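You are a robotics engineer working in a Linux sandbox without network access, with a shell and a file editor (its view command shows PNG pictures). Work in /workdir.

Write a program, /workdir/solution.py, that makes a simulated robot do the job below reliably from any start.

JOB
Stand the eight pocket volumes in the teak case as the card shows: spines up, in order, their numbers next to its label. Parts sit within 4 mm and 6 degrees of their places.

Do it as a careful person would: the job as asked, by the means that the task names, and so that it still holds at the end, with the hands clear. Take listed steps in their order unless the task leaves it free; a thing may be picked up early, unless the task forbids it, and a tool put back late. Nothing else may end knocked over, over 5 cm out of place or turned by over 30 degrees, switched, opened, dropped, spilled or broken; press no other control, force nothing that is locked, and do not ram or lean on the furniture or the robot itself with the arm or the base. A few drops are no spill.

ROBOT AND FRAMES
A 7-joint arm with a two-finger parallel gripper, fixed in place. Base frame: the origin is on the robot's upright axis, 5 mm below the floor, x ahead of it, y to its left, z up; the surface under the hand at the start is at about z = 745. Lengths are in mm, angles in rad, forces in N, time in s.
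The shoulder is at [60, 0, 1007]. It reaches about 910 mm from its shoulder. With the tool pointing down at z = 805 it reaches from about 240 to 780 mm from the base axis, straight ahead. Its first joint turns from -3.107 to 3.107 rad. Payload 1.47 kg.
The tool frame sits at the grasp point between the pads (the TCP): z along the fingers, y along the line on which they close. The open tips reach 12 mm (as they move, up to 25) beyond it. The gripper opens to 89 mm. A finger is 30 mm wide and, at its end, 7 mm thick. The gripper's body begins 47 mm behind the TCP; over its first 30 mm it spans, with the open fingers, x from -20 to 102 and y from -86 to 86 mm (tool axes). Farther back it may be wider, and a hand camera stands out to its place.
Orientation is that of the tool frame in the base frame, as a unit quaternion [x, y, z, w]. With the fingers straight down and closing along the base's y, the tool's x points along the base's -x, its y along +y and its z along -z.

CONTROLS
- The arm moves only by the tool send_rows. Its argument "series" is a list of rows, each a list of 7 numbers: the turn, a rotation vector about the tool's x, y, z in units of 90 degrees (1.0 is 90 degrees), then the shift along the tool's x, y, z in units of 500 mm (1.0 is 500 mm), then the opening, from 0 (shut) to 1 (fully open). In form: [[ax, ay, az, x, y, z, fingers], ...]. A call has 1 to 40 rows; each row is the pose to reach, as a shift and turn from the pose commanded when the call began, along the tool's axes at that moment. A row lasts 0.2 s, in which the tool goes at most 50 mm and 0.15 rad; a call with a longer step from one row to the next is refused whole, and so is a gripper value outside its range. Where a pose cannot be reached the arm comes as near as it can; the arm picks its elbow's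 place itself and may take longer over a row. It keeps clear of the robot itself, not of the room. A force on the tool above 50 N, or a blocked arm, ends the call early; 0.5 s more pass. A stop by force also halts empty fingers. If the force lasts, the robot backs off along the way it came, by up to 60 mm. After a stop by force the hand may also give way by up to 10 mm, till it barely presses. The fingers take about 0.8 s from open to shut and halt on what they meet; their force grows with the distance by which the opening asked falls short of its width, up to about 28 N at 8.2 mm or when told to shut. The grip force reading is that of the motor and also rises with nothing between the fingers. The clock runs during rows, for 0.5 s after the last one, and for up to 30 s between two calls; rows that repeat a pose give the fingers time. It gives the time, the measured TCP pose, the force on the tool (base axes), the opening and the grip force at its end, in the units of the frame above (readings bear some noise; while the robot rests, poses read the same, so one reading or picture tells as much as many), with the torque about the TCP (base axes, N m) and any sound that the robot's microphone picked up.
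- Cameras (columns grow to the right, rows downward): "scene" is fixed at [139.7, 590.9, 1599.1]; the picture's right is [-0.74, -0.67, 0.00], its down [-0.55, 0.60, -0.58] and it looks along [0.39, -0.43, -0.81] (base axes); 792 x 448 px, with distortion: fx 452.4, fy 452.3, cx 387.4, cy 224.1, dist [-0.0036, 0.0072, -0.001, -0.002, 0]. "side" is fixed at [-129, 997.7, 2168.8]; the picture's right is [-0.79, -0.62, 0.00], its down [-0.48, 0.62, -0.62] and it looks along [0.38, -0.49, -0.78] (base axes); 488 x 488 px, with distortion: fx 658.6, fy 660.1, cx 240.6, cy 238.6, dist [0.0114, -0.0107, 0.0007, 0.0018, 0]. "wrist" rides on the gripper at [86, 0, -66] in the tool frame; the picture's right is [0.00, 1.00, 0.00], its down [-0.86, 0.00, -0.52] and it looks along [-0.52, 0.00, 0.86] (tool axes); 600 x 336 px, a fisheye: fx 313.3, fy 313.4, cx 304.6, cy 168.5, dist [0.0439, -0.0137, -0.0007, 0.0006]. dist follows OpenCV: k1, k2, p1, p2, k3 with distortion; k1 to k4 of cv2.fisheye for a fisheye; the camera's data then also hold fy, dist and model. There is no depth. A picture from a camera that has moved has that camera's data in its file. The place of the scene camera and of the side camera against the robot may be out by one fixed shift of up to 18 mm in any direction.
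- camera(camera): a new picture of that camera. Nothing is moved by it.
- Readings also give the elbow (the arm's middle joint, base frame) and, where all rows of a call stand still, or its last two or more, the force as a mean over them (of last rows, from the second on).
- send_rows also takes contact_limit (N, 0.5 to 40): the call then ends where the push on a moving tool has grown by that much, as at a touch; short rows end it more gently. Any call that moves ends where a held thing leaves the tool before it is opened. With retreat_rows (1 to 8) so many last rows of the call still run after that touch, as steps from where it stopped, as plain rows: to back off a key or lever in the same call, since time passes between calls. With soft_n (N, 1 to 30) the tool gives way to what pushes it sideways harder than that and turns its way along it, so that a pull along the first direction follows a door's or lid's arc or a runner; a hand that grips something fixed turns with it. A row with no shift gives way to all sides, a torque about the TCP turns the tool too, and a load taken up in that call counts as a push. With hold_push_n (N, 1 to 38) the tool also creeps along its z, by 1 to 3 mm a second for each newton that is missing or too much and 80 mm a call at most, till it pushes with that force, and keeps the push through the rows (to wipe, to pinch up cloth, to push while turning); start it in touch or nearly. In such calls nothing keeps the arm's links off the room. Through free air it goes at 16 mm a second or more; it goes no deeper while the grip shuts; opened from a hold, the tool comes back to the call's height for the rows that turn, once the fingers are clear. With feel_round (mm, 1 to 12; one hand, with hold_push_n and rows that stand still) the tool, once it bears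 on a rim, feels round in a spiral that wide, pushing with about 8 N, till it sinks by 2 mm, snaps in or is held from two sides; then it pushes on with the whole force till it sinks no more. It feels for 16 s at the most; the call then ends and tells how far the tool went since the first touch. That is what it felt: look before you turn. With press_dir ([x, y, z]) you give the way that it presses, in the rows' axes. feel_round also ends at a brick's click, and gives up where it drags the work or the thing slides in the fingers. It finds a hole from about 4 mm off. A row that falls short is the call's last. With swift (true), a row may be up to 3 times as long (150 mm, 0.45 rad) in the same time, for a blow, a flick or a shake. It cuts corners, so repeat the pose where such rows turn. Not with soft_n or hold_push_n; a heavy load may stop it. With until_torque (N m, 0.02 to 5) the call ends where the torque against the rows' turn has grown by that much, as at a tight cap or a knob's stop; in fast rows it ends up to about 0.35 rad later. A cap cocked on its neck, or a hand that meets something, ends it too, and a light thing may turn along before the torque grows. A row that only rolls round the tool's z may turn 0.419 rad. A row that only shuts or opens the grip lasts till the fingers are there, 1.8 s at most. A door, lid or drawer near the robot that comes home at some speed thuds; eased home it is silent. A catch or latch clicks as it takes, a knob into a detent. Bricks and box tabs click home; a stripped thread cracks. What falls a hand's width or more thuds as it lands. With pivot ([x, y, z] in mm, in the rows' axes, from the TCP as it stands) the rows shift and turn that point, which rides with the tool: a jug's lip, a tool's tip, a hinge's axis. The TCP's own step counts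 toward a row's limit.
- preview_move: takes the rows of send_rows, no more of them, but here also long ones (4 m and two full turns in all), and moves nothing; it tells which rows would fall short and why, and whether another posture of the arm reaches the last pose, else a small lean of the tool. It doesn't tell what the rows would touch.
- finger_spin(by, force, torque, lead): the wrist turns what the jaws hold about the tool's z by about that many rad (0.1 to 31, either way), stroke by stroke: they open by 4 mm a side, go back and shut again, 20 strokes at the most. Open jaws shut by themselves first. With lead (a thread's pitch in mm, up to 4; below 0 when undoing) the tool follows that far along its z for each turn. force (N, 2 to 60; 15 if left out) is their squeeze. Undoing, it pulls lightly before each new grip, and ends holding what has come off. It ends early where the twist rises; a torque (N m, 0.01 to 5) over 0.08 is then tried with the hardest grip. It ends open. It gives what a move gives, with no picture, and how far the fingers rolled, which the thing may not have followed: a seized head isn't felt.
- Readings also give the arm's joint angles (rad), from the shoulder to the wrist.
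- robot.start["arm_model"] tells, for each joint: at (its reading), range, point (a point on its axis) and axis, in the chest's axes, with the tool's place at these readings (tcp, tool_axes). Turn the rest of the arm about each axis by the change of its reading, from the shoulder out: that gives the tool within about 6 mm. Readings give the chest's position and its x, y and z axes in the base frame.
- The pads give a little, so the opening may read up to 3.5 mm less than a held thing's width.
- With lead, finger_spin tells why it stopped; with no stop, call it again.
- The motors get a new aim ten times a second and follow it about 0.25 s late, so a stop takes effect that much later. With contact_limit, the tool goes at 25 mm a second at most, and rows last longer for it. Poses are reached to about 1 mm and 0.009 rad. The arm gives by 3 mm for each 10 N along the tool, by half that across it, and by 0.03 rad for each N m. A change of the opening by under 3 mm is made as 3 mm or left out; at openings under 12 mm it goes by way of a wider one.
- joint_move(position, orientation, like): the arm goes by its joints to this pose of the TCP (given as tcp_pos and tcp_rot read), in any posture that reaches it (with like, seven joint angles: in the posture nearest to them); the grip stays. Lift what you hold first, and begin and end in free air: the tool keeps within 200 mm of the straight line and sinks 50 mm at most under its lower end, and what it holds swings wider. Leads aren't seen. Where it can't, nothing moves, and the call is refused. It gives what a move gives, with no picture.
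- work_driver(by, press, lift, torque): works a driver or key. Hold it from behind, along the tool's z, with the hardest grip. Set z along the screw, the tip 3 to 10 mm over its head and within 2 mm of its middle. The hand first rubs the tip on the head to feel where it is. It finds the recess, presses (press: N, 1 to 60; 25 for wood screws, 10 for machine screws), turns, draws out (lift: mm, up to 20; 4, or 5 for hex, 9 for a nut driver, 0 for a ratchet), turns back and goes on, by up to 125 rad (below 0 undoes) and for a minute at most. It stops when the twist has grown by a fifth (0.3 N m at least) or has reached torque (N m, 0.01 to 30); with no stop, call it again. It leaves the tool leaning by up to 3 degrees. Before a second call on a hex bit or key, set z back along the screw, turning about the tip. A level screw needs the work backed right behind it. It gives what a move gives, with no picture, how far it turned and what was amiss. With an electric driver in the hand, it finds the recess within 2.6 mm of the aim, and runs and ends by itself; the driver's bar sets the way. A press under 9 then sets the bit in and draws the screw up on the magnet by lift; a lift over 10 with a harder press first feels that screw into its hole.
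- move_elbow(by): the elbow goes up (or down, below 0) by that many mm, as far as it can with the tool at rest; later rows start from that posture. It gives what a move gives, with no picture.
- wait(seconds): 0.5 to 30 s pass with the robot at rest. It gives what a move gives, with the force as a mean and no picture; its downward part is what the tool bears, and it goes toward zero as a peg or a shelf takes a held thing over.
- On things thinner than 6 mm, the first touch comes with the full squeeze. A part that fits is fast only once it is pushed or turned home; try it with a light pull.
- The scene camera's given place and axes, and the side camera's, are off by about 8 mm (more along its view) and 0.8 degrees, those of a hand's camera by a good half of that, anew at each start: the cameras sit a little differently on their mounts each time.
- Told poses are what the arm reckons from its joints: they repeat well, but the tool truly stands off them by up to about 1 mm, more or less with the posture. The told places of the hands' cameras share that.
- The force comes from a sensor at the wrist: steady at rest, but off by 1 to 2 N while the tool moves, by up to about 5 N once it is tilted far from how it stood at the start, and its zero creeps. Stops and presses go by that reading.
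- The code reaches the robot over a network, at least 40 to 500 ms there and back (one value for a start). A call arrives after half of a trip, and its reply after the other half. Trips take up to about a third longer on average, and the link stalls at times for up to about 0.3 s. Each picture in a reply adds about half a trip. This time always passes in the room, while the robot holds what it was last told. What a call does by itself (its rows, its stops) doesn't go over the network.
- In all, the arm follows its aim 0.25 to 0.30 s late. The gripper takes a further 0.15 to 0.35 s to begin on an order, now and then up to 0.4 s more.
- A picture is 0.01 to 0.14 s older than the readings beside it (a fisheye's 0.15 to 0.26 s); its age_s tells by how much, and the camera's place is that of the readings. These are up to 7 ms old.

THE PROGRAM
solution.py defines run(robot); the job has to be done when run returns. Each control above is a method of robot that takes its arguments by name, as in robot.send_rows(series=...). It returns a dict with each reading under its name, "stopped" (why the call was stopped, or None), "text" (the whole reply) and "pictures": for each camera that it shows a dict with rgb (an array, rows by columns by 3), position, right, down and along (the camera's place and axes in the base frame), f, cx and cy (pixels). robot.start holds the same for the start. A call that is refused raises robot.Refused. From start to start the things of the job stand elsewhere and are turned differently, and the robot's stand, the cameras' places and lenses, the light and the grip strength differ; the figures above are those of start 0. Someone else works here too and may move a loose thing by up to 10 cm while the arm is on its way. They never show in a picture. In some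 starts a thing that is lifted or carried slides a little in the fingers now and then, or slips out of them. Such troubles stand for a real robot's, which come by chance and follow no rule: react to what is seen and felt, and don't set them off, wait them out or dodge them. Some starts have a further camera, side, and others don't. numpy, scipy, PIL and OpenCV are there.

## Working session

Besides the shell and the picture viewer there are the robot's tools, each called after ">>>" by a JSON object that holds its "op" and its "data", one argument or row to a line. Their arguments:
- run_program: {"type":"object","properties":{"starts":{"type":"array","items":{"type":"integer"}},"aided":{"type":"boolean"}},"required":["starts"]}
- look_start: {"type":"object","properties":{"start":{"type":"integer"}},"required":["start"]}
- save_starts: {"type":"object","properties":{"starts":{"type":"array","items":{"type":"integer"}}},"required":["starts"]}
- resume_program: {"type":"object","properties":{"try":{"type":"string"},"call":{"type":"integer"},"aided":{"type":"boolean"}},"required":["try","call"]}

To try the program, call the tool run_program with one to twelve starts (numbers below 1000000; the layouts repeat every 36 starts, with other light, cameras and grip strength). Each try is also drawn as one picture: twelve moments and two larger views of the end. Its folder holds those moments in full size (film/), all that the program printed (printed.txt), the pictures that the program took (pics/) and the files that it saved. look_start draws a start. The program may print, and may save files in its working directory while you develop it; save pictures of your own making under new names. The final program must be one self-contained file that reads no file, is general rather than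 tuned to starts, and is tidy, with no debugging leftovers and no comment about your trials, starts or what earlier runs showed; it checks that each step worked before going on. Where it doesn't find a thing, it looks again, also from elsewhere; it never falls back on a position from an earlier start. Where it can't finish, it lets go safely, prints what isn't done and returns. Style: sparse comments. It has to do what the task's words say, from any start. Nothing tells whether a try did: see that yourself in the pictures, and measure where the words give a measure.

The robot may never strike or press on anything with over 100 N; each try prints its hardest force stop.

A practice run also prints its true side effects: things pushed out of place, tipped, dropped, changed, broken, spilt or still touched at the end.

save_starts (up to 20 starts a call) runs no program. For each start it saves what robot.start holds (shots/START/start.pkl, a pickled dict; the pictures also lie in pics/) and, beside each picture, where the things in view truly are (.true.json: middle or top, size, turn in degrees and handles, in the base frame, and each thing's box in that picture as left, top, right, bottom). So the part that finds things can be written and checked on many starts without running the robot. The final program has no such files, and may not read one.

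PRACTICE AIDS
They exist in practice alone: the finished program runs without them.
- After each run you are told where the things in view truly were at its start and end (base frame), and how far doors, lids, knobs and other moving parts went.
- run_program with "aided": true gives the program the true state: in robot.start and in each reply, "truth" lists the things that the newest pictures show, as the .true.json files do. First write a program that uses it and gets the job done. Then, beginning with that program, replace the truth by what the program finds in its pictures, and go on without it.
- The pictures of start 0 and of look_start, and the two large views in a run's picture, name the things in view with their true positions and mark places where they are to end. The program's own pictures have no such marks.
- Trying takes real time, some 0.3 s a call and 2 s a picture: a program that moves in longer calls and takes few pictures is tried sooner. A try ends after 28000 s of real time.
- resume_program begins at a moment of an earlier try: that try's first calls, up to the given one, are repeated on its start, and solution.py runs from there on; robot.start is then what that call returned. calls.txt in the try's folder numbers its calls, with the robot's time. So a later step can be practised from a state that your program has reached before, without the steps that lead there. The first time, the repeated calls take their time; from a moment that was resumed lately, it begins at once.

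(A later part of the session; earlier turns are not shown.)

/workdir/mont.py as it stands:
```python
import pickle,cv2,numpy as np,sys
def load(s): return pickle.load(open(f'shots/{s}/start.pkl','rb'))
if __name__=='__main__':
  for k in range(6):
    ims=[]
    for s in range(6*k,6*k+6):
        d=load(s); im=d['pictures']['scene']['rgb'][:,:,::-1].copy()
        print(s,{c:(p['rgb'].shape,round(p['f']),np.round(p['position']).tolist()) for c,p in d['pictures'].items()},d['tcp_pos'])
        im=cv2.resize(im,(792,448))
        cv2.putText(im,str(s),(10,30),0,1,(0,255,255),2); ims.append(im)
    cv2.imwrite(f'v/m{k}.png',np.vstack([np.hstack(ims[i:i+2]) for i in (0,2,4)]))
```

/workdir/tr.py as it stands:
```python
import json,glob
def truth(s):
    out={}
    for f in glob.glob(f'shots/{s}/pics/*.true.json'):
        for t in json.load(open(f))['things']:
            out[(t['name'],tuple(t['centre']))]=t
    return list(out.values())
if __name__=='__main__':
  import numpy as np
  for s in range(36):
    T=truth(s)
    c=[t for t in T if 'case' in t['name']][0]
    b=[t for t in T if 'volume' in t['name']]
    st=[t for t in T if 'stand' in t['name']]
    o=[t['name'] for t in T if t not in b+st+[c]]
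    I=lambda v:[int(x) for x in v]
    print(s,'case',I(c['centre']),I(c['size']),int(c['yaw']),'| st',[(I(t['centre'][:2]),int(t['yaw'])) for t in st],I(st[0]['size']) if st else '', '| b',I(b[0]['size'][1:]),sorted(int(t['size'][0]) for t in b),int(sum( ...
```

```bash
cd /workdir; cat > t2.py <<'E'
from tr import *
from mont import load
import numpy as np,cv2
for s in range(36):
    T=truth(s)
    c=[t for t in T if 'case' in t['name']][0]
    b={int(t['size'][0]):t for t in T if 'volume' in t['name']}
    z=c['foot_top_z'][0]
    t=b[26]
    print(s,int(z),'v3',[int(x) for x in t['centre'][:2]],int(t['yaw']),[int(x-z) for x in t['foot_top_z']],t['tilt'],'| v7',[int(x) for x in b[21]['centre'][:2]],[int(b[k]['yaw']) for k in (21,24,25,19,20,23,22)],set(int(b[k]['foot_top_z'][1]-z) for k in (21,24,25,19,20,23,22)))
def proj(p,X):
    d=np.array(X)-p['position']; return np.array([p['cx']+p['f']*(d@p['right'])/(d@p['along']),p['cy']+p['f']*(d@p['down'])/(d@p['along'])])
for k in range(2):
    ims=[]
    for s in range(12+12*k,24+12*k):
        p=load(s)['pictures']['scene']; T=truth(s)
        uv=np.array([proj(p,t['centre']) for t in T if 'volume' in t['name'] or 'case' in t['name']])
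        c=(uv.min(0)+uv.max(0))/2
        im=cv2.getRectSubPix(p['rgb'][:,:,::-1].copy(),(400,340),tuple(c))
        cv2.putText(im,str(s),(10,30),0,1,(0,255,255),2); ims.append(im)
    cv2.imwrite(f'v/n{k}.png',np.vstack([np.hstack(ims[i:i+4]) for i in (0,4,8)]))
E
python3 t2.py
```

```text
0 745 v3 [364, 451] -85 [10, 113] 0 | v7 [369, 398] [95, -85, -85, -85, 95, -85, -85] {113, 114}
1 740 v3 [570, 372] -125 [10, 113] 0 | v7 [540, 328] [55, -125, -125, -78, 102, -78, -78] {113, 114}
2 734 v3 [302, 585] -68 [10, 113] 0 | v7 [322, 536] [112, -68, -68, -39, 141, -39, -39] {113, 114}
3 747 v3 [511, 615] 50 [0, 103] 0 | v7 [366, 545] [86, -94, -94, -100, 80, -100, -100] {113, 114}
4 731 v3 [407, 490] 116 [0, 103] 0 | v7 [494, 377] [93, -87, -87, -81, 99, -81, -81] {113, 114}
5 734 v3 [-70, 602] -158 [0, 103] 0 | v7 [51, 709] [143, -37, -37, -35, 145, -35, -35] {113}
6 745 v3 [-7, 574] 149 [0, 103] 0 | v7 [110, 717] [131, -49, -49, -31, 149, -31, -31] {113}
7 741 v3 [18, 749] -179 [0, 103] 0 | v7 [177, 690] [129, -51, -51, -40, 140, -40, -40] {113, 114}
8 742 v3 [-5, 709] -28 [10, 112] 0 | v7 [43, 684] [152, -28, -28, -44, 136, -44, -44] {113}
9 747 v3 [353, 653] -98 [0, 103] 0 | v7 [336, 533] [104, -76, -76, -42, 138, -42, -42] {113, 114}
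10 739 v3 [79, 597] -54 [10, 113] 0 | v7 [111, 553] [126, -54, -54, -91, 89, -91, -91] {113, 114}
11 741 v3 [30, 749] 143 [0, 26] 90 | v7 [135, 618] [128, -52, -52, -60, 120, -60, -60] {113}
12 738 v3 [76, 722] -51 [10, 113] 0 | v7 [110, 680] [129, -51, -51, -63, 117, -63, -63] {113, 114}
13 740 v3 [82, 693] 2 [0, 103] 0 | v7 [218, 645] [155, -25, -25, -75, 105, -75, -75] {113}
14 734 v3 [258, 653] -18 [0, 103] 0 | v7 [364, 579] [115, -65, -65, -93, 87, -93, -93] {113, 114}
15 744 v3 [164, 682] -60 [10, 113] 0 | v7 [191, 635] [120, -60, -60, -44, 136, -44, -44] {113, 114}
16 735 v3 [270, 753] -104 [0, 103] 0 | v7 [255, 604] [119, -61, -61, -25, 155, -25, -25] {113}
17 748 v3 [178, 782] -82 [0, 103] 0 | v7 [175, 649] [138, -42, -42, -80, 100, -80, -80] {113, 114}
18 746 v3 [60, 565] -58 [10, 113] 0 | v7 [89, 519] [122, -58, -58, -39, 141, -39, -39] {113, 114}
19 743 v3 [344, 552] -172 [0, 115] 5 | v7 [423, 436] [93, -87, -87, -58, 122, -58, -58] {113}
20 733 v3 [38, 693] -67 [10, 113] 0 | v7 [59, 643] [113, -67, -67, -37, 143, -37, -37] {113, 114}
21 733 v3 [353, 545] -101 [0, 103] 0 | v7 [441, 431] [91, -89, -89, -68, 112, -68, -68] {113}
22 742 v3 [418, 385] -59 [10, 113] 0 | v7 [446, 339] [121, -59, -59, -82, 98, -82, -82] {113, 114}
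23 747 v3 [92, 754] 126 [0, 103] 0 | v7 [159, 670] [124, -56, -56, -93, 87, -93, -93] {113, 114}
24 747 v3 [41, 682] -34 [10, 113] 0 | v7 [86, 652] [146, -34, -34, -55, 125, -55, -55] {113, 114}
25 736 v3 [457, 506] 117 [0, 103] 0 | v7 [543, 375] [64, -116, -116, -95, 85, -95, -95] {113}
26 741 v3 [-40, 787] 96 [0, 103] 0 | v7 [-9, 655] [120, -60, -60, -63, 117, -63, -63] {113, 114}
27 737 v3 [318, 701] 85 [0, 103] 0 | v7 [356, 567] [126, -54, -54, -37, 143, -37, -37] {113, 114}
28 742 v3 [-175, 603] 12 [0, 103] 0 | v7 [-7, 687] [148, -32, -32, -19, 161, -19, -19] {113, 114}
29 747 v3 [67, 639] -25 [10, 113] 0 | v7 [116, 616] [155, -25, -25, -70, 110, -70, -70] {113}
30 741 v3 [146, 727] -103 [0, 103] 0 | v7 [71, 614] [133, -47, -47, -46, 134, -46, -46] {113, 114}
31 740 v3 [263, 666] -114 [0, 103] 0 | v7 [125, 533] [114, -66, -66, -67, 113, -67, -67] {113}
32 734 v3 [147, 702] -57 [10, 113] 0 | v7 [177, 657] [123, -57, -57, -39, 141, -39, -39] {113}
33 744 v3 [163, 660] -43 [10, 113] 0 | v7 [202, 623] [137, -43, -43, -57, 123, -57, -57] {113}
34 741 v3 [31, 770] 135 [0, 103] 0 | v7 [117, 721] [136, -44, -44, -39, 141, -39, -39] {113, 114}
35 743 v3 [-43, 682] -61 [0, 103] 0 | v7 [94, 658] [141, -39, -39, -16, 164, -16, -16] {113, 114}
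```

View /workdir/v/n0.png

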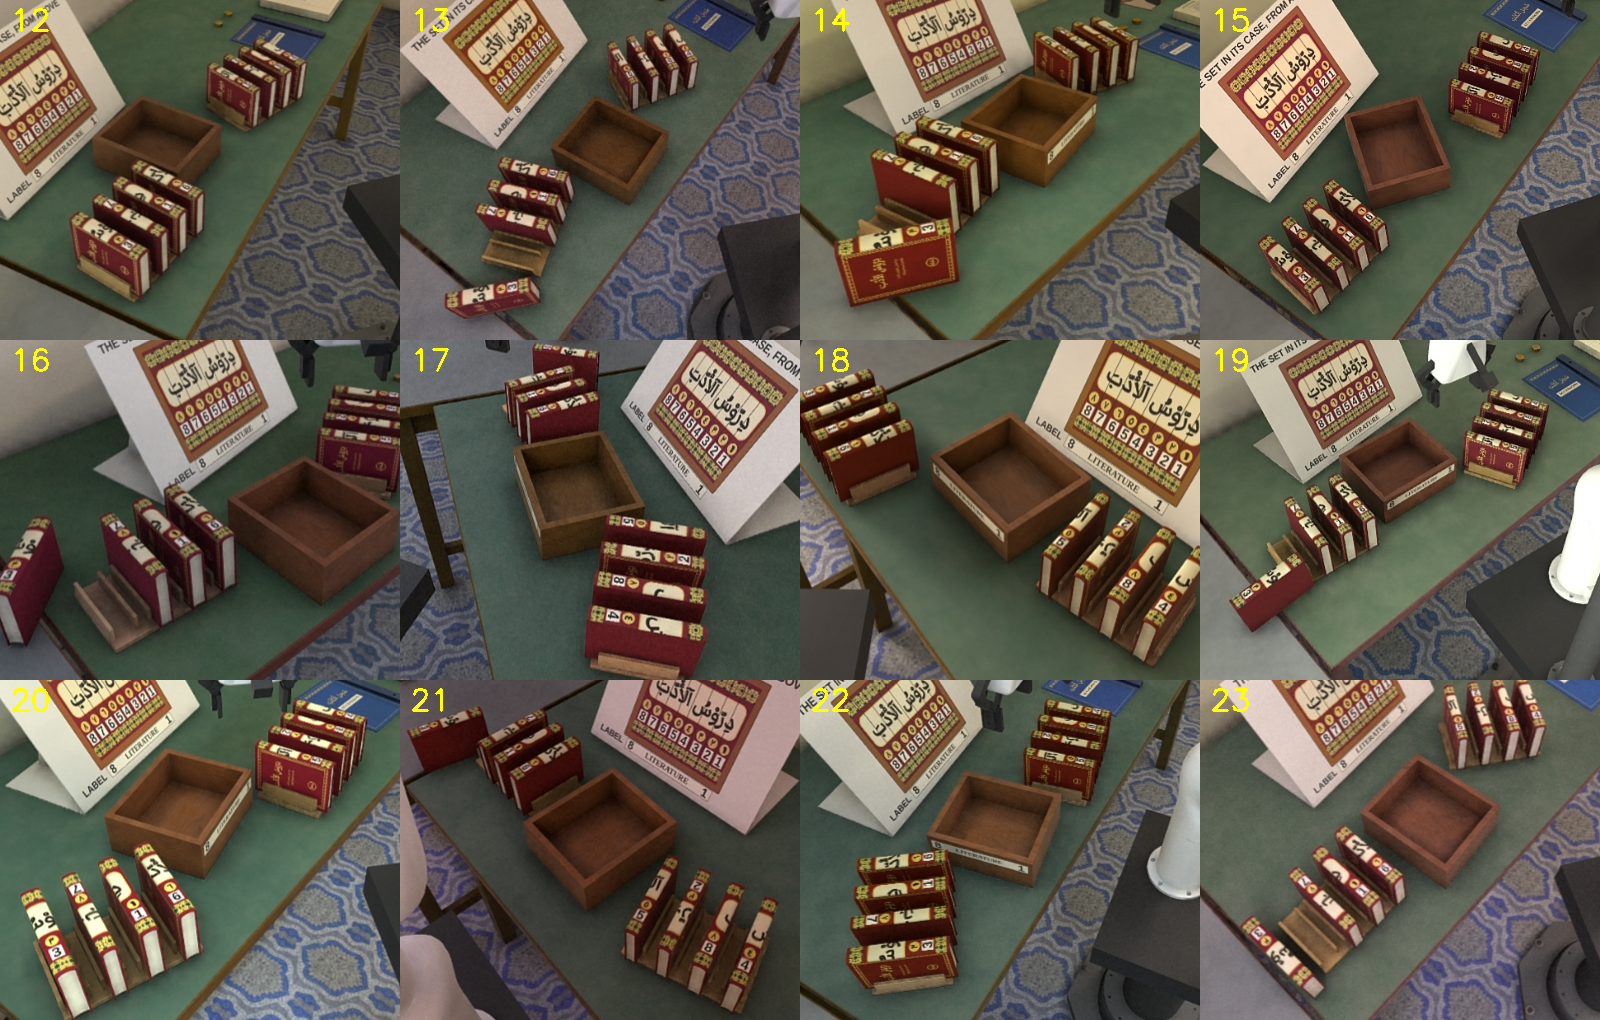

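View /workdir/v/n1.png

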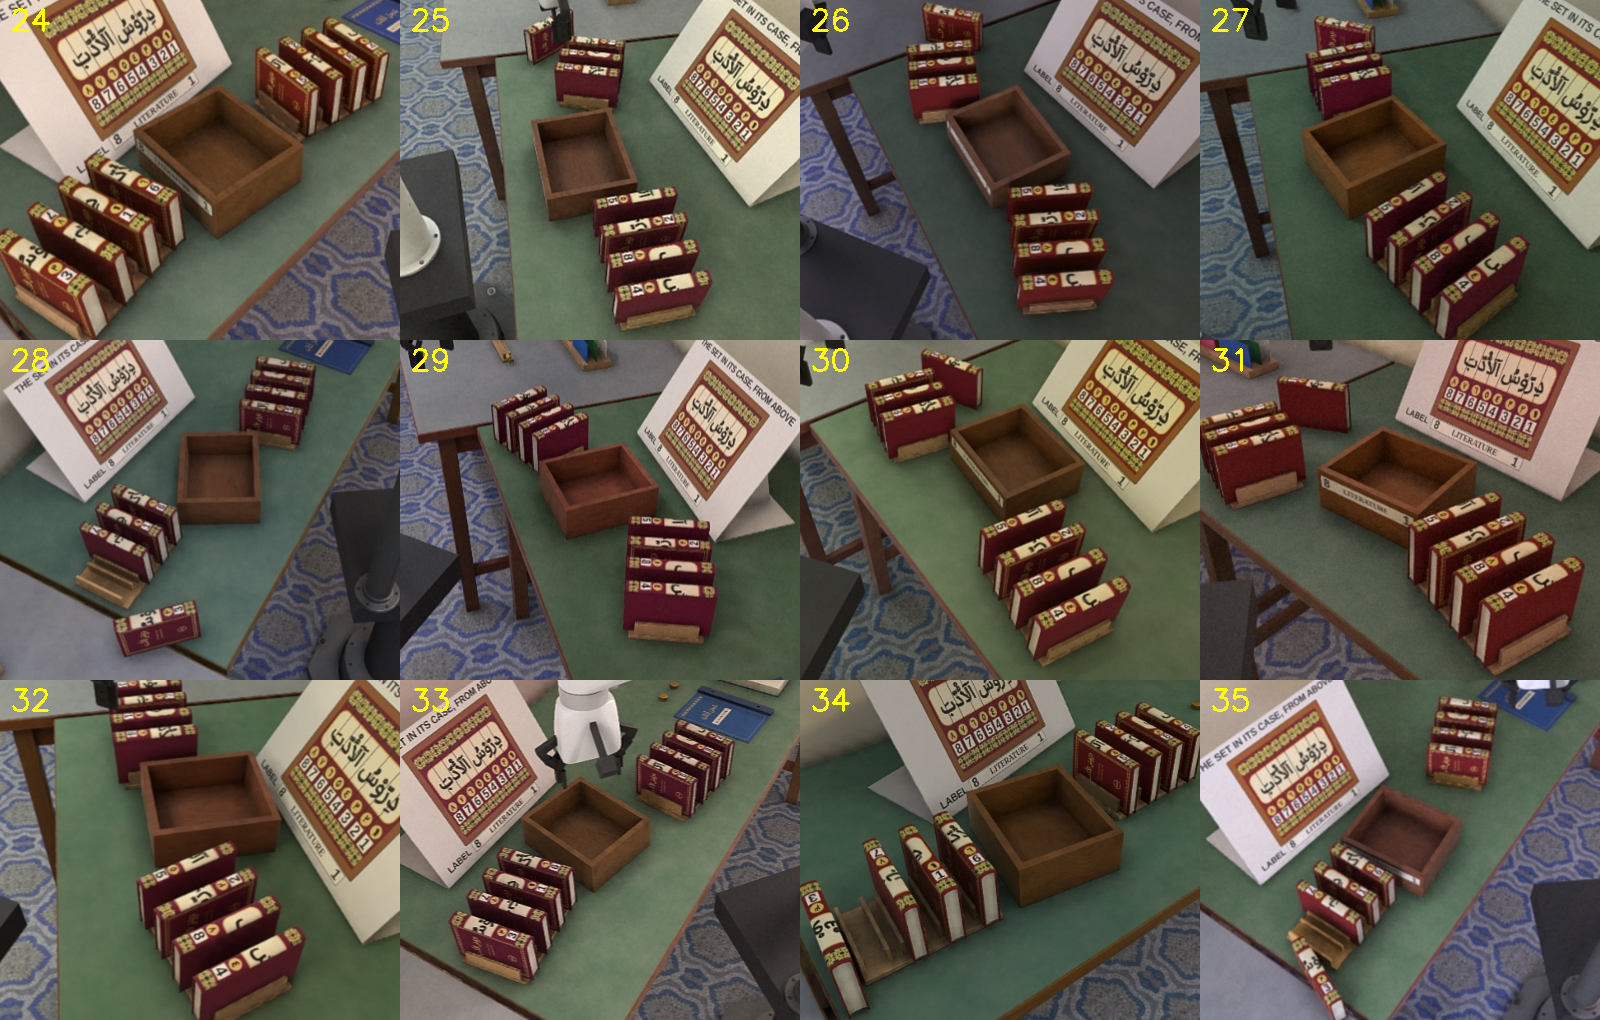

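```bash
cd /workdir; python3 -c "
from tr import *
for s in (1,4,20,22,23,24,31,32,33):
  for t in truth(s):
    if 'card' in t['name']: print(s,t)
for t in truth(10): 
    if 'cover' in t['name'] or 'nut' in t['name']: print(t)
"
cat > base.py <<'E'
import numpy as np, pickle, cv2, time
from scipy.spatial.transform import Rotation as Rot
def down(yaw, lean=0.0):
    # tool x points along heading yaw
    c,s=np.cos(yaw),np.sin(yaw)
    R=np.array([[c,s,0],[s,-c,0],[0,0,-1.0]])
    return R@Rot.from_rotvec([0,lean,0]).as_matrix()
class Arm:
    def __init__(s,robot):
        s.r=robot; s.last=robot.start; s.sync(); s.g=s.last['grip_width']; s.shots=[]
    def sync(s):
        s.p=np.array(s.last['tcp_pos'],float); s.R=Rot.from_quat(s.last['tcp_rot']).as_matrix()
    def rows(s,p,R,g,step,turn,hold):
        d=s.R.T@(p-s.p); w=Rot.from_matrix(s.R.T@R).as_rotvec()
        n=int(max(1,np.ceil(np.linalg.norm(d)/step),np.ceil(np.linalg.norm(w)/turn)))
        rows=[[*(w*k/n/(np.pi/2)),*(d*k/n/500),min(1,g/89)] for k in range(1,n+1)]
        return [[float(x) for x in r] for r in rows+[rows[-1]]*hold]
    def go(s,p=None,R=None,g=None,step=40,turn=0.14,hold=0,**kw):
        p=s.p if p is None else np.array(p,float); R=s.R if R is None else R; g=s.g if g is None else g
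        s.last=s.r.send_rows(series=s.rows(p,R,g,step,turn,hold),**kw)
        s.p,s.R,s.g=p,R,g
        Rm=Rot.from_quat(s.last['tcp_rot']).as_matrix()
        print('t',s.last['t'],'to',p.round(1),'err',(s.last['tcp_pos']-p).round(1),Rot.from_matrix(Rm@R.T).as_rotvec().round(4),'F',s.last['ft_force'],s.last['ft_torque'],'g',s.last['grip_width'],s.last['gripper_force'],s.last['stopped'] or '')
        if s.last['stopped']: s.sync()
        return s.last
    def jm(s,p,R,**kw):
        s.last=s.r.joint_move(position=[float(x) for x in p],orientation=Rot.from_matrix(R).as_quat().tolist(),**kw)
        s.p,s.R=np.array(p,float),R
        Rm=Rot.from_quat(s.last['tcp_rot']).as_matrix()
        print('jm t',s.last['t'],'err',(s.last['tcp_pos']-s.p).round(1),Rot.from_matrix(Rm@R.T).as_rotvec().round(4),s.last['joint angles'],s.last['elbow'],s.last['stopped'] or '')
    def shot(s,cam='wrist'):
        o=s.r.camera(camera=cam); s.shots.append(o); return o
    def save(s): pickle.dump([s.r.start]+s.shots,open('shots.pkl','wb'))
E
cat base.py > solution.py; cat >> solution.py <<'E'
def run(robot):
    a=Arm(robot)
    o=a.go([465,142,1000]); print(o['text'],o.keys(),list(o['pictures']))
    o=a.shot(); print(o['text'],o.keys())
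    for c,h in (([465,142,825],170),([593,-106,858],130),([371,371,858],130)):
        for yaw in (185,95,275):
            y=np.radians(yaw); R=down(y,0.54 if yaw==185 else 0.25)
            cam=np.array(c)-R@np.array([-0.52,0,0.86])*(h+40)
            p=cam-R@np.array([86,0,-66.])
            try: a.jm(p,R)
            except robot.Refused as e: print(e); continue
            a.shot()
    a.jm([420,0,1000],down(np.pi))
    for g in (60,40,30,20,0):
        a.go(g=g); a.shot()
    a.shot('scene')
    a.save()
E
```

```text
1 {'name': 'picture card', 'centre': [811.0, 4.0, 873.0], 'size': [420.0, 193.0, 265.0], 'yaw': -84.0, 'tilt': 0, 'foot_top_z': [740.0, 1006.0], 'box': [165, 22, 410, 266]}
4 {'name': 'picture card', 'centre': [786.0, 30.0, 864.0], 'size': [420.0, 193.0, 265.0], 'yaw': -87.0, 'tilt': 0, 'foot_top_z': [731.0, 997.0], 'box': [191, 21, 389, 217]}
20 {'name': 'picture card', 'centre': [608.0, 644.0, 866.0], 'size': [420.0, 193.0, 265.0], 'yaw': -35.0, 'tilt': 0, 'foot_top_z': [733.0, 999.0], 'box': [103, 1, 326, 234]}
22 {'name': 'picture card', 'centre': [707.0, -60.0, 875.0], 'size': [420.0, 193.0, 265.0], 'yaw': -91.0, 'tilt': 0, 'foot_top_z': [742.0, 1008.0], 'box': [125, -2, 326, 234]}
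23 {'name': 'picture card', 'centre': [616.0, 571.0, 880.0], 'size': [420.0, 193.0, 265.0], 'yaw': -51.0, 'tilt': 0, 'foot_top_z': [747.0, 1013.0], 'box': [176, -7, 392, 210]}
24 {'name': 'picture card', 'centre': [474.0, 655.0, 880.0], 'size': [420.0, 193.0, 265.0], 'yaw': -36.0, 'tilt': 0, 'foot_top_z': [747.0, 1013.0], 'box': [97, 9, 368, 274]}
31 {'name': 'picture card', 'centre': [638.0, 562.0, 873.0], 'size': [420.0, 193.0, 265.0], 'yaw': -53.0, 'tilt': 0, 'foot_top_z': [740.0, 1005.0], 'box': [379, 39, 619, 256]}
32 {'name': 'picture card', 'centre': [602.0, 576.0, 866.0], 'size': [420.0, 193.0, 265.0], 'yaw': -49.0, 'tilt': 0, 'foot_top_z': [734.0, 999.0], 'box': [459, 36, 735, 351]}
33 {'name': 'picture card', 'centre': [578.0, 611.0, 877.0], 'size': [420.0, 193.0, 265.0], 'yaw': -52.0, 'tilt': 0, 'foot_top_z': [744.0, 1009.0], 'box': [115, 67, 326, 295]}
{'name': 'new cover', 'centre': [676.0, -87.0, 745.0], 'size': [165.0, 225.0, 12.0], 'yaw': -59.0, 'tilt': 0, 'foot_top_z': [739.0, 751.0], 'box': [380, 73, 470, 116]}
{'name': 'thumb nut', 'centre': [817.0, 26.0, 746.0], 'size': [24.0, 24.0, 14.0], 'yaw': -56.0, 'tilt': 0, 'foot_top_z': [739.0, 753.0], 'box': [361, 85, 369, 92]}
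{'name': 'thumb nut', 'centre': [856.0, -32.0, 746.0], 'size': [24.0, 24.0, 14.0], 'yaw': -56.0, 'tilt': 0, 'foot_top_z': [739.0, 753.0], 'box': [368, 73, 377, 81]}
```

>>> {"op": "run_program", "data": {
  "starts": [0],
  "aided": true
}}

```text
start 0: the program ran to its end; ended at 41 s after 31 calls; force stops 0; side effects: none; picture: runs/003_start0/film.png
truly, at the start (base frame, mm): teak book case middle [465.0, 142.0, 785.0], turned 19.0 degrees; pocket volume middle [364.0, 451.0, 807.0], turned -85.0 degrees; pocket volume middle [369.0, 398.0, 807.0], turned 95.0 degrees; pocket volume middle [373.0, 344.0, 807.0], turned -85.0 degrees; pocket volume middle [378.0, 290.0, 807.0], turned -85.0 degrees; pocket volume middle [587.0, -25.0, 807.0], turned -85.0 degrees; pocket volume middle [591.0, -79.0, 807.0], turned 95.0 degrees; pocket volume middle [595.0, -133.0, 807.0], turned -85.0 degrees; pocket volume middle [600.0, -187.0, 807.0], turned -85.0 degrees; sorting stand middle [593.0, -106.0, 764.0], turned -85.0 degrees
truly, at the end (base frame, mm): teak book case middle [465.0, 142.0, 785.0], turned 19.0 degrees; pocket volume middle [364.0, 451.0, 807.0], turned -85.0 degrees; pocket volume middle [369.0, 398.0, 807.0], turned 95.0 degrees; pocket volume middle [373.0, 344.0, 807.0], turned -85.0 degrees; pocket volume middle [378.0, 290.0, 807.0], turned -85.0 degrees; pocket volume middle [587.0, -25.0, 807.0], turned -85.0 degrees; pocket volume middle [591.0, -79.0, 807.0], turned 95.0 degrees; pocket volume middle [595.0, -133.0, 807.0], turned -85.0 degrees; pocket volume middle [600.0, -187.0, 807.0], turned -85.0 degrees; sorting stand middle [593.0, -106.0, 764.0], turned -85.0 degrees; sorting stand middle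 [371.0, 371.0, 764.0], turned -85.0 degrees
003, 0.0]
ft_force: [0.3, -0.3, -0.5]
ft_torque: [0.04, 0.04, 0.01]
grip_width: 88.8
gripper_force: 0.1
joint angles: [1.803, -0.599, -1.204, 2.077, -0.574, 1.347, -2.33]
elbow: [142.1, -134.1, 1260.1]
joints allow a turn about the tool's z of: [5.76, -1.047]
chest position: [0.0, 0.0, 1007.0]
chest axes: [[1.0, 0.0, 0.0], [0.0, 1.0, 0.0], [0.0, 0.0, 1.0]] dict_keys(['stopped', 'text', 't', 'tcp_pos', 'tcp_rot', 'ft_force', 'ft_torque', 'grip_width', 'gripper_force', 'joint angles', 'elbow', "joints allow a turn about the tool's z of", 'chest position', 'chest axes', 'truth', 'pictures']) []
taken dict_keys(['stopped', 'text', 'taken', 'truth', 'pictures'])
jm t 3.5 err [ 0.2  0.4 -0.1] [ 0.0024  0.0054 -0.0029] [2.653, -0.756, -2.051, 1.47, -0.386, 1.787, -2.578] [275.0, -62.0, 1203.0] 
jm t 6.0 err [-0.1  0.2 -0.8] [-0.0018  0.0044  0.0017] [1.571, -0.483, -1.251, 2.281, -0.26, 0.976, -1.176] [109.9, -120.8, 1274.1] 
jm t 9.8 err [-0.2  0.4  0. ] [ 0.0017 -0.0016  0.0013] [1.913, 0.911, -1.763, 2.115, 0.665, 1.314, 1.333] [33.0, 230.1, 1193.9] 
it found no way there; nothing moved
jm t 13.7 err [ 0.3 -0.3 -0.4] [ 0.0012  0.0023 -0.0028] [1.871, -1.347, -1.361, 1.573, -1.096, 1.707, -1.265] [193.0, -256.0, 1083.0] 
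jm t 17.5 err [-0.3 -0.3 -0.1] [ 0.0015  0.0036 -0.0022] [0.96, 0.51, -1.203, 1.871, 0.272, 1.025, 1.169] [192.1, 103.0, 1254.0] 
jm t 22.8 err [ 0.7 -0.2  0.2] [0.0036 0.0011 0.001 ] [0.841, 0.562, -0.227, 1.398, 0.389, 1.674, -2.667] [201.9, 140.9, 1228.0] 
jm t 25.5 err [-0.5  0.5 -0.6] [-0.0028 -0.0054  0.0005] [0.721, -0.063, 0.058, 2.258, 0.267, 0.801, -1.052] [83.0, 25.0, 1303.1] 
jm t 30.4 err [-0.3 -0.  -0.3] [0.0029 0.0004 0.0054] [1.297, 0.279, -0.368, 1.78, -0.068, 1.286, 2.436] [113.1, 117.9, 1274.9] 
jm t 33.8 err [-0.6 -0.3 -0.4] [ 0.     0.004 -0.004] [-0.909, -0.564, 0.752, 2.314, 0.389, 1.286, 2.789] [11.9, 119.9, 1275.1] 
t 35.0 to [ 420.    0. 1000.] err [-0.4  0.1  0.1] [-0.002  0.004 -0.002] F [0.3, 0.0, -0.2] [0.0, 0.03, 0.01] g 59.9 0.1 
t 36.4 to [ 420.    0. 1000.] err [-0.4  0.1  0.1] [-0.002  0.004 -0.002] F [0.3, 0.0, 0.0] [0.0, 0.04, 0.0] g 40.0 0.1 
t 37.7 to [ 420.    0. 1000.] err [-0.4  0.1  0.1] [-0.002  0.004 -0.002] F [0.1, -0.1, 0.0] [0.02, 0.01, 0.01] g 30.0 0.0 
t 39.2 to [ 420.    0. 1000.] err [-0.4  0.1  0.1] [-0.002  0.004 -0.002] F [0.1, -0.1, -0.1] [0.02, 0.0, 0.01] g 20.0 0.1 
t 40.6 to [ 420.    0. 1000.] err [-0.4  0.1  0.1] [-0.002  0.004 -0.002] F [0.1, -0.1, 0.0] [0.02, 0.0, 0.01] g 0.0 23.2
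```

```bash
cd /workdir; ls runs/003_start0 runs/003_start0/pics | head -40; head -c 600 runs/003_start0/printed.txt; head -5 runs/003_start0/calls.txt; cat > sh.py <<'E'
import sys,glob,cv2,numpy as np
def grid(ims,n,out):
    h=max(i.shape[0] for i in ims);w=max(i.shape[1] for i in ims)
    ims=[cv2.copyMakeBorder(i,0,h-i.shape[0],0,w-i.shape[1],0) for i in ims]
    while len(ims)%n: ims.append(ims[0]*0)
    cv2.imwrite(out,np.vstack([np.hstack(ims[i:i+n]) for i in range(0,len(ims),n)]))
if __name__=='__main__':
    fs=sorted(glob.glob(sys.argv[1]+'/pics/*.png'))
    idx=eval(sys.argv[2]); ims=[]
    for i in idx:
        im=cv2.imread(fs[i]); cv2.putText(im,fs[i].split('/')[-1][:-4],(5,15),0,.5,(0,255,255),1); ims.append(im)
    grid(ims,int(sys.argv[3]) if len(sys.argv)>3 else 3,'v/g.png')
E
python3 -c "
import pickle
from sh import *
S=pickle.load(open('runs/003_start0/shots.pkl','rb'))
grid([s['pictures']['wrist']['rgb'][:,:,::-1] for s in S[1:10]+[S[11],S[13],S[14]]],3,'v/g.png')"
```

```text
runs/003_start0:
calls.txt
film
film.png
pics
printed.txt
shots.pkl
solution.py

runs/003_start0/pics:
000_scene.json
000_scene.png
000_side.json
000_side.png
000_wrist.json
000_wrist.png
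002_wrist.json
002_wrist.png
004_wrist.json
004_wrist.png
007_wrist.json
007_wrist.png
009_wrist.json
009_wrist.png
013_wrist.json
013_wrist.png
015_wrist.json
015_wrist.png
018_wrist.json
018_wrist.png
020_wrist.json
020_wrist.png
023_wrist.json
023_wrist.png
026_wrist.json
026_wrist.png
029_wrist.json
029_wrist.png
031_wrist.json
031_wrist.png
t 1.6 to [ 465.  142. 1000.] err [ 0.4  0.6 -0.5] [-0.004  0.002 -0.002] F [0.3, -0.3, -0.5] [0.04, 0.04, 0.01] g 88.8 0.1 
t: 1.6
tcp_pos: [465.4, 142.6, 999.5]
tcp_rot: [0.001, 1.0, -0.003, 0.0]
ft_force: [0.3, -0.3, -0.5]
ft_torque: [0.04, 0.04, 0.01]
grip_width: 88.8
gripper_force: 0.1
joint angles: [1.803, -0.599, -1.204, 2.077, -0.574, 1.347, -2.33]
elbow: [142.1, -134.1, 1260.1]
joints allow a turn about the tool's z of: [5.76, -1.047]
chest position: [0.0, 0.0, 1007.0]
chest axes: [[1.0, 0.0, 0.0], [0.0, 1.0, 0.0], [0.0, 0.0, 1.0]] dict_keys(['stopped', 'text', 't', 'tcp_pos', 'tcp_rot1 1.6 s send_rows
2 1.7 s camera
3 3.5 s joint_move
4 3.6 s camera
5 6.0 s joint_move
```

View /workdir/v/g.png

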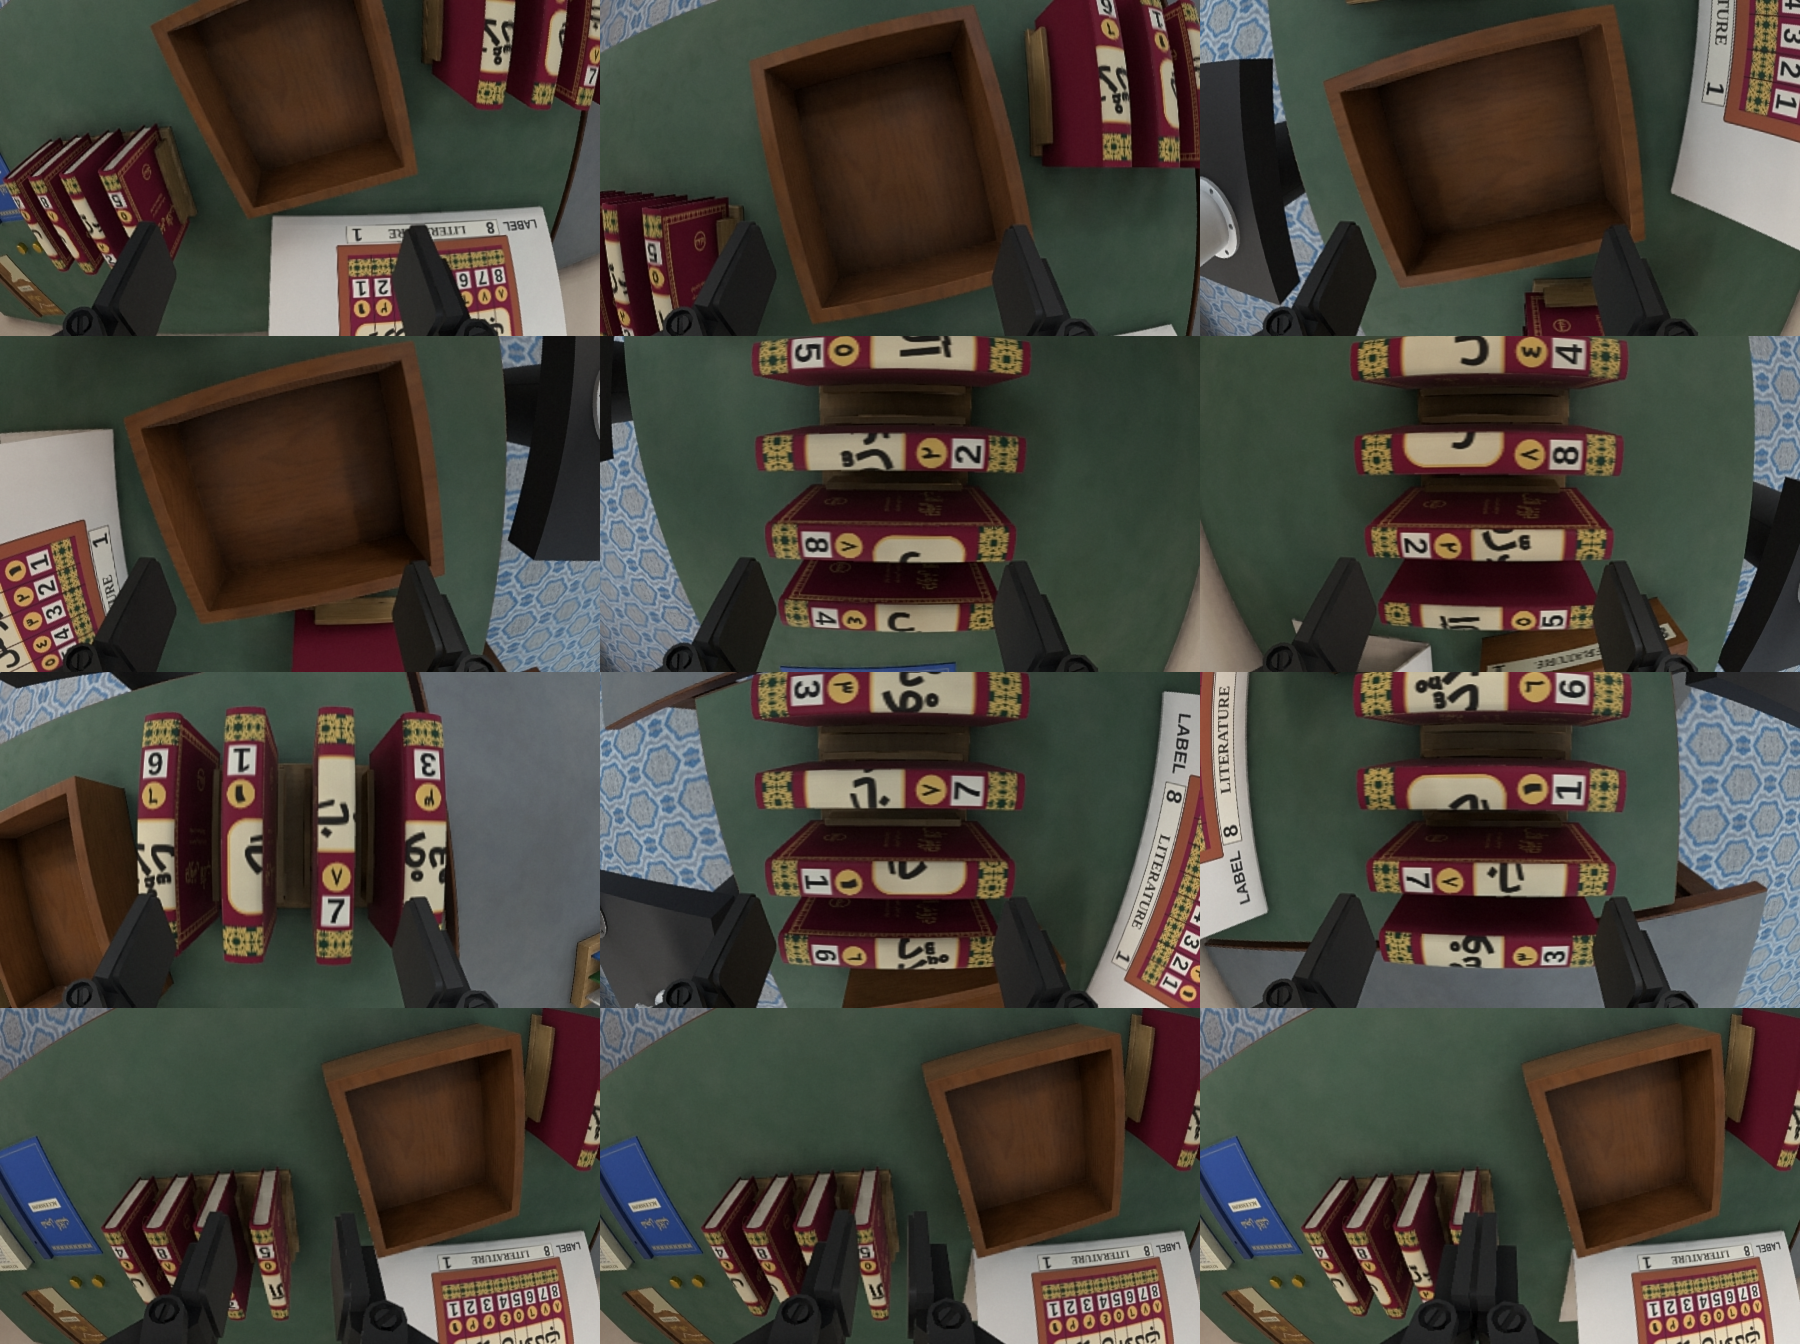

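```bash
cd /workdir; cat > cam.py <<'E'
import numpy as np, cv2
from scipy.spatial.transform import Rotation as Rot
class View:
    def __init__(s,p):
        s.rgb=p['rgb']; s.p0=np.array(p['position'],float)
        s.R0=Rot.from_matrix(np.array([p['right'],p['down'],p['along']]).T).as_matrix()
        s.f=np.array([p['f'],p.get('fy',p['f'])]); s.c=np.array([p['cx'],p['cy']]); s.k=np.array(p['dist']); s.fish=p['model']=='fisheye'
    def pose(s,m): return s.p0+s.R0@m[:3], s.R0@Rot.from_rotvec(m[3:6]).as_matrix()
    def project(s,X,m):
        p,R=s.pose(m); d=(X-p)@R
        r=np.hypot(d[...,0],d[...,1])+1e-9; t=np.arctan2(r,d[...,2]); t2=t*t;k=s.k
        td=t*(1+t2*(k[0]+t2*(k[1]+t2*(k[2]+t2*k[3]))))
        f=s.f;c=s.c
        if len(m)>6: f=f*(1+m[6]); c=c+m[7:9]
        return d[...,:2]*(td/r)[...,None]*f+c
    def sample(s,X,m,interp=cv2.INTER_CUBIC):
        uv=s.project(X,m).astype(np.float32)
        return cv2.remap(s.rgb,uv[...,0],uv[...,1],interp)
def plane(o,u,v,nu,nv,res):
    a=(np.arange(nu)-(nu-1)/2)*res;b=(np.arange(nv)-(nv-1)/2)*res
    return np.array(o)+a[None,:,None]*np.array(u)+b[:,None,None]*np.array(v)
E
cat > cal0.py <<'E'
import pickle
from cam import *; from tr import truth; from sh import grid
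from scipy.optimize import least_squares
S=pickle.load(open('runs/003_start0/shots.pkl','rb'))
V=[View(s['pictures']['wrist']) for s in S[:12]]
TH={1:24,2:20,3:26,4:22,5:19,6:25,7:21,8:23}
B={n:[t for t in truth(0) if 'volume' in t['name'] and t['size'][0]==TH[n]][0] for n in TH}
P={n:np.array([*B[n]['centre'][:2],858.3,np.radians(B[n]['yaw'])]) for n in TH}
def fr(p): c,s=np.cos(p[3]),np.sin(p[3]); return p[:3],np.array([c,s,0]),np.array([s,-c,0])
m=np.zeros(9); res=.5
ref={1:9,2:5,3:8,4:5,5:6,6:9,7:8,8:6}; ref={1:9,2:5,3:9,4:5,5:6,6:8,7:8,8:6}
vs={n:([5,6,0] if n in(2,4,5,8) else [7,8,9,2,1]) for n in TH}
pts={}
for n in TH:
    for b in range(-60,61,12): pts[n,b]=fr(P[n])[0]+b*fr(P[n])[2]
for it in range(4):
    obs=[]
    for (n,b),X in pts.items():
        o,u,v=fr(P[n]); w=int((TH[n]-3)/res); sr=24 if it==0 else 6
        T=V[ref[n]].sample(plane(X,u,v,w,44,res),m)
        for i in vs[n]:
            I=V[i].sample(plane(X,u,v,w+2*sr,44+2*sr,res),m)
            c=cv2.matchTemplate(I,T,cv2.TM_CCOEFF_NORMED); y,x=np.unravel_index(c.argmax(),c.shape)
            if c.max()<(.8 if it==0 else .9) or min(x,y)==0 or max(x,y)==2*sr: continue
            f=lambda a,b,c:(a-c)/2/(a-2*b+c)
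            Y=X+res*((x-sr+f(*c[y,x-1:x+2]))*u+(y-sr+f(*c[y-1:y+2,x]))*v)
            obs.append(((n,b),i,V[i].project(Y,m)))
    keys=list(pts); X0=np.array([fr(P[n])[0]+b*fr(P[n])[2] for n,b in keys])
    ki=np.array([keys.index(o[0]) for o in obs]); vi=np.array([o[1] for o in obs]); uv=np.array([o[2] for o in obs])
    def F(x):
        X=x[9:].reshape(-1,3); r=np.zeros_like(uv)
        for i in set(vi): r[vi==i]=V[i].project(X[ki[vi==i]],x[:9])-uv[vi==i]
        return np.r_[r.ravel(),(X-X0).ravel()*.003,x[6]*1,x[7:9]*.01]
    r=least_squares(F,np.r_[m,X0.ravel()],loss='soft_l1',f_scale=.3,x_scale='jac',max_nfev=30)
    m=r.x[:9]; X=r.x[9:].reshape(-1,3); e=r.fun[:uv.size].reshape(-1,2)
    print(len(obs),m.round(4),np.median(np.abs(e)).round(2),np.median(X-X0,0).round(2),{i:np.median(e[vi==i],0).round(2).tolist() for i in set(vi)} if it==3 else '')
    dz=np.median(X[:,2])
    for n in TH: P[n][2]=dz
    for k in pts: pts[k][2]=dz
np.save('m0.npy',m)
ims=[V[ref[n]].sample(plane(*fr(P[n]),32*4,160*4,.25),m)[:,:,::-1] for n in range(8,0,-1)]
grid(ims,8,'v/g.png')
p=np.array([465,142,825,np.radians(19)])
ims=[V[i].sample(plane(*fr(p),480,420,.5),m)[:,:,::-1] for i in (2,3,4)]
grid([cv2.convertScaleAbs(i,alpha=2) for i in ims],3,'v/h.png')
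E
python3 cal0.py
```

```text
140 [ 1.9519e+00  5.1100e-01  3.4090e-01 -1.4000e-03  1.3200e-02  1.0800e-02
  1.3000e-03 -4.0225e+00 -5.9590e-01] 0.09 [-0.46 -0.46  1.58] 
91 [ 6.4996e+00  3.6895e+00  4.0542e+00  1.5800e-02  1.2000e-03  9.1000e-03
 -2.6000e-02  4.8900e-02  1.2560e-01] 0.0 [-0.02 -0.    0.02] 
92 [ 5.9692e+00  2.1981e+00 -4.8630e-01  7.8000e-03  8.4000e-03  7.4000e-03
 -4.5000e-03  1.4420e-01  5.2250e-01] 0.0 [-0.34  0.   -0.05] 
91 [ 5.0807e+00  1.2291e+00 -3.4500e-01  3.9000e-03  1.2800e-02  7.6000e-03
 -2.1000e-03  5.2400e-02  2.0800e-02] 0.0 [-0.   -0.01 -0.01] {np.int64(2): [-0.0, -0.0], np.int64(5): [0.0, -0.0], np.int64(6): [0.0, -0.0], np.int64(8): [0.0, -0.0], np.int64(9): [0.0, -0.0]}
```

View /workdir/v/g.png

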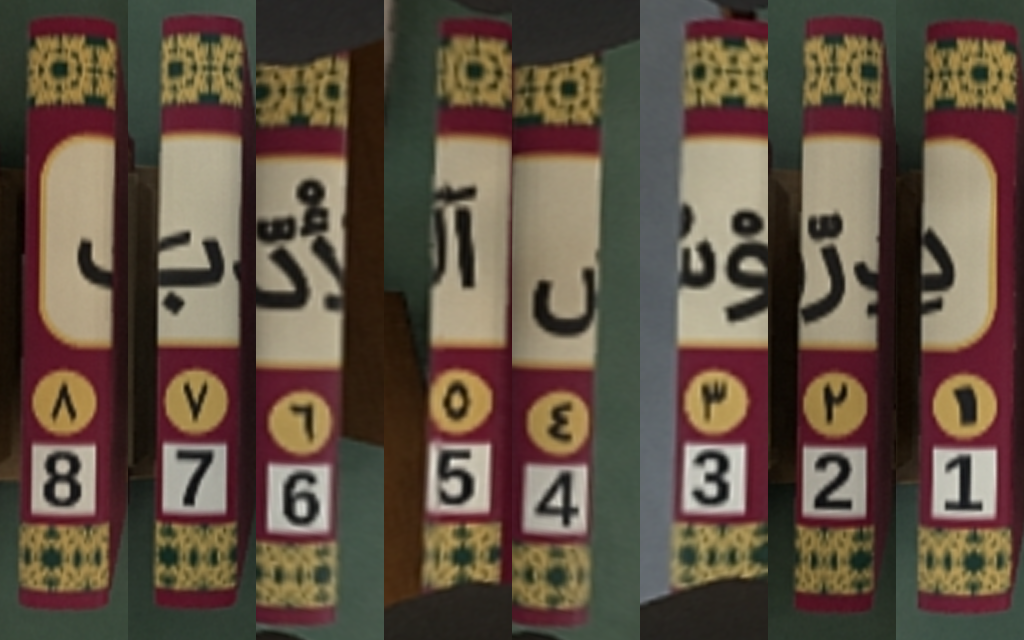

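View /workdir/v/h.png

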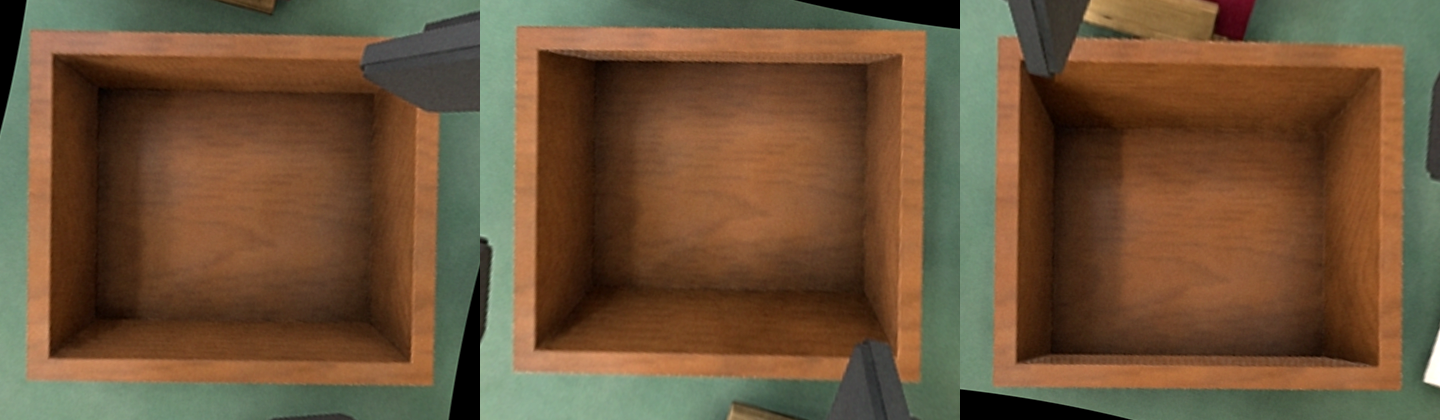

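```bash
cd /workdir; cat > kin.py <<'E'
import numpy as np
from scipy.spatial.transform import Rotation as Rot
def rodrigues(w):
    return cv2.Rodrigues(np.asarray(w,float))[0]
import cv2
class Kin:
    def __init__(s,start):
        m=start['arm_model']; C=np.array(start['chest axes'],float).T; o=np.array(start['chest position'],float)
        s.q0=np.array(m['at']); s.lo,s.hi=np.array(m['range']).T
        s.pt=np.array(m['point'])@C.T+o; s.ax=np.array(m['axis'])@C.T; s.ax/=np.linalg.norm(s.ax,axis=1)[:,None]
        s.tcp=C@np.array(m['tcp'])+o; s.R=Rot.from_matrix(C@np.array(m['tool_axes']).T).as_matrix()
    def fk(s,q):
        R=np.eye(3); t=np.zeros(3); P=np.zeros((7,3));A=np.zeros((7,3))
        for i in range(7):
            P[i]=R@s.pt[i]+t; A[i]=R@s.ax[i]
            R=R@rodrigues(s.ax[i]*(q[i]-s.q0[i])); t=P[i]-R@s.pt[i]
        return R@s.tcp+t,R@s.R,P,A
E
python3 - <<'E'
import sys; sys.path.insert(0,'/workdir')
from kin import *; from mont import load
np.set_printoptions(precision=3,suppress=True,linewidth=150)
for s in (0,8,20):
    d=load(s);k=Kin(d)
    p,R,P,A=k.fk(np.zeros(7)); print(d['chest position'],d['joint angles'],p,R.ravel()); print(P.T);print(A.T)
E
cat base.py > solution.py; cat >> solution.py <<'E'
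def run(robot):
    a=Arm(robot)
    def look(c,h,yaw,lean):
        R=down(np.radians(yaw),lean)
        cam=np.array(c)-R@np.array([-0.52,0,0.86])*h
        p=cam-R@np.array([86,0,-66.])
        try: a.jm(p,R)
        except robot.Refused as e: print(e); return
        time.sleep(0.6); a.shot()
    T=robot.start['truth']
    for c,y in (([364,-173,855],-82),([460,316,855],-59)):
        u=np.array([np.cos(np.radians(y)),np.sin(np.radians(y)),0])
        a.jm([c[0],c[1],1050],a.R)
        for yaw in (y+180,y+270,y+360,y+450):
            look(c,240,yaw,0.4)
            if yaw in (y+180,y+360):
                for d in (-81,-27,27,81): look(c+d*u,150,yaw,0.54)
            else:
                for d in (-54,54): look(c+d*u,180,yaw,0.5)
            look(c,260,yaw,0.0)
    for yaw in (5,95,185,275): look([418,70,822],260,yaw,0.5)
    a.save()
E
```

```text
[0.0, 0.0, 1007.0] [1.333, -0.937, -0.986, 2.25, -0.74, 1.545, -2.515] [ -41.012    0.015 1889.228] [-1. -0.  0.  0. -1.  0.  0.  0.  1.]
[[  60.      60.      59.995  112.487   34.967   34.967  -41.049]
 [  -0.024   -0.024   -0.056   -0.089   -0.022   -0.022    0.042]
 [1007.    1007.    1300.006 1299.959 1642.365 1642.365 1739.427]]
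[[ 0.  0.  0.  0.  0.  0.  0.]
 [ 0.  1. -0.  1. -0.  1.  0.]
 [ 1.  0.  1.  0.  1.  0.  1.]]
[-0.0, -0.0, 1007.0] [1.436, -0.202, 0.005, 2.131, 0.002, 1.213, -1.702] [ -40.832   -0.048 1889.294] [-1.  0. -0. -0. -1. -0. -0. -0.  1.]
[[  60.      60.      60.031  112.538   35.108   35.108  -40.807]
 [   0.018    0.018   -0.009    0.08     0.029    0.029    0.012]
 [1007.    1007.    1299.988 1300.022 1642.569 1642.569 1739.494]]
[[ 0. -0.  0. -0.  0. -0. -0.]
 [ 0.  1.  0.  1. -0.  1. -0.]
 [ 1.  0.  1.  0.  1.  0.  1.]]
[-0.0, -0.1, 1007.0] [0.99, -0.086, 0.058, 2.044, 0.005, 1.182, -2.096] [ -41.039   -0.115 1889.358] [-1. -0.  0.  0. -1.  0.  0.  0.  1.]
[[  60.      60.      60.02   112.494   34.941   34.941  -41.003]
 [  -0.094   -0.094   -0.125   -0.111   -0.015   -0.015   -0.094]
 [1007.    1007.    1299.956 1300.009 1642.515 1642.515 1739.558]]
[[ 0. -0. -0.  0. -0.  0.  0.]
 [ 0.  1.  0.  1.  0.  1.  0.]
 [ 1.  0.  1. -0.  1. -0.  1.]]
```

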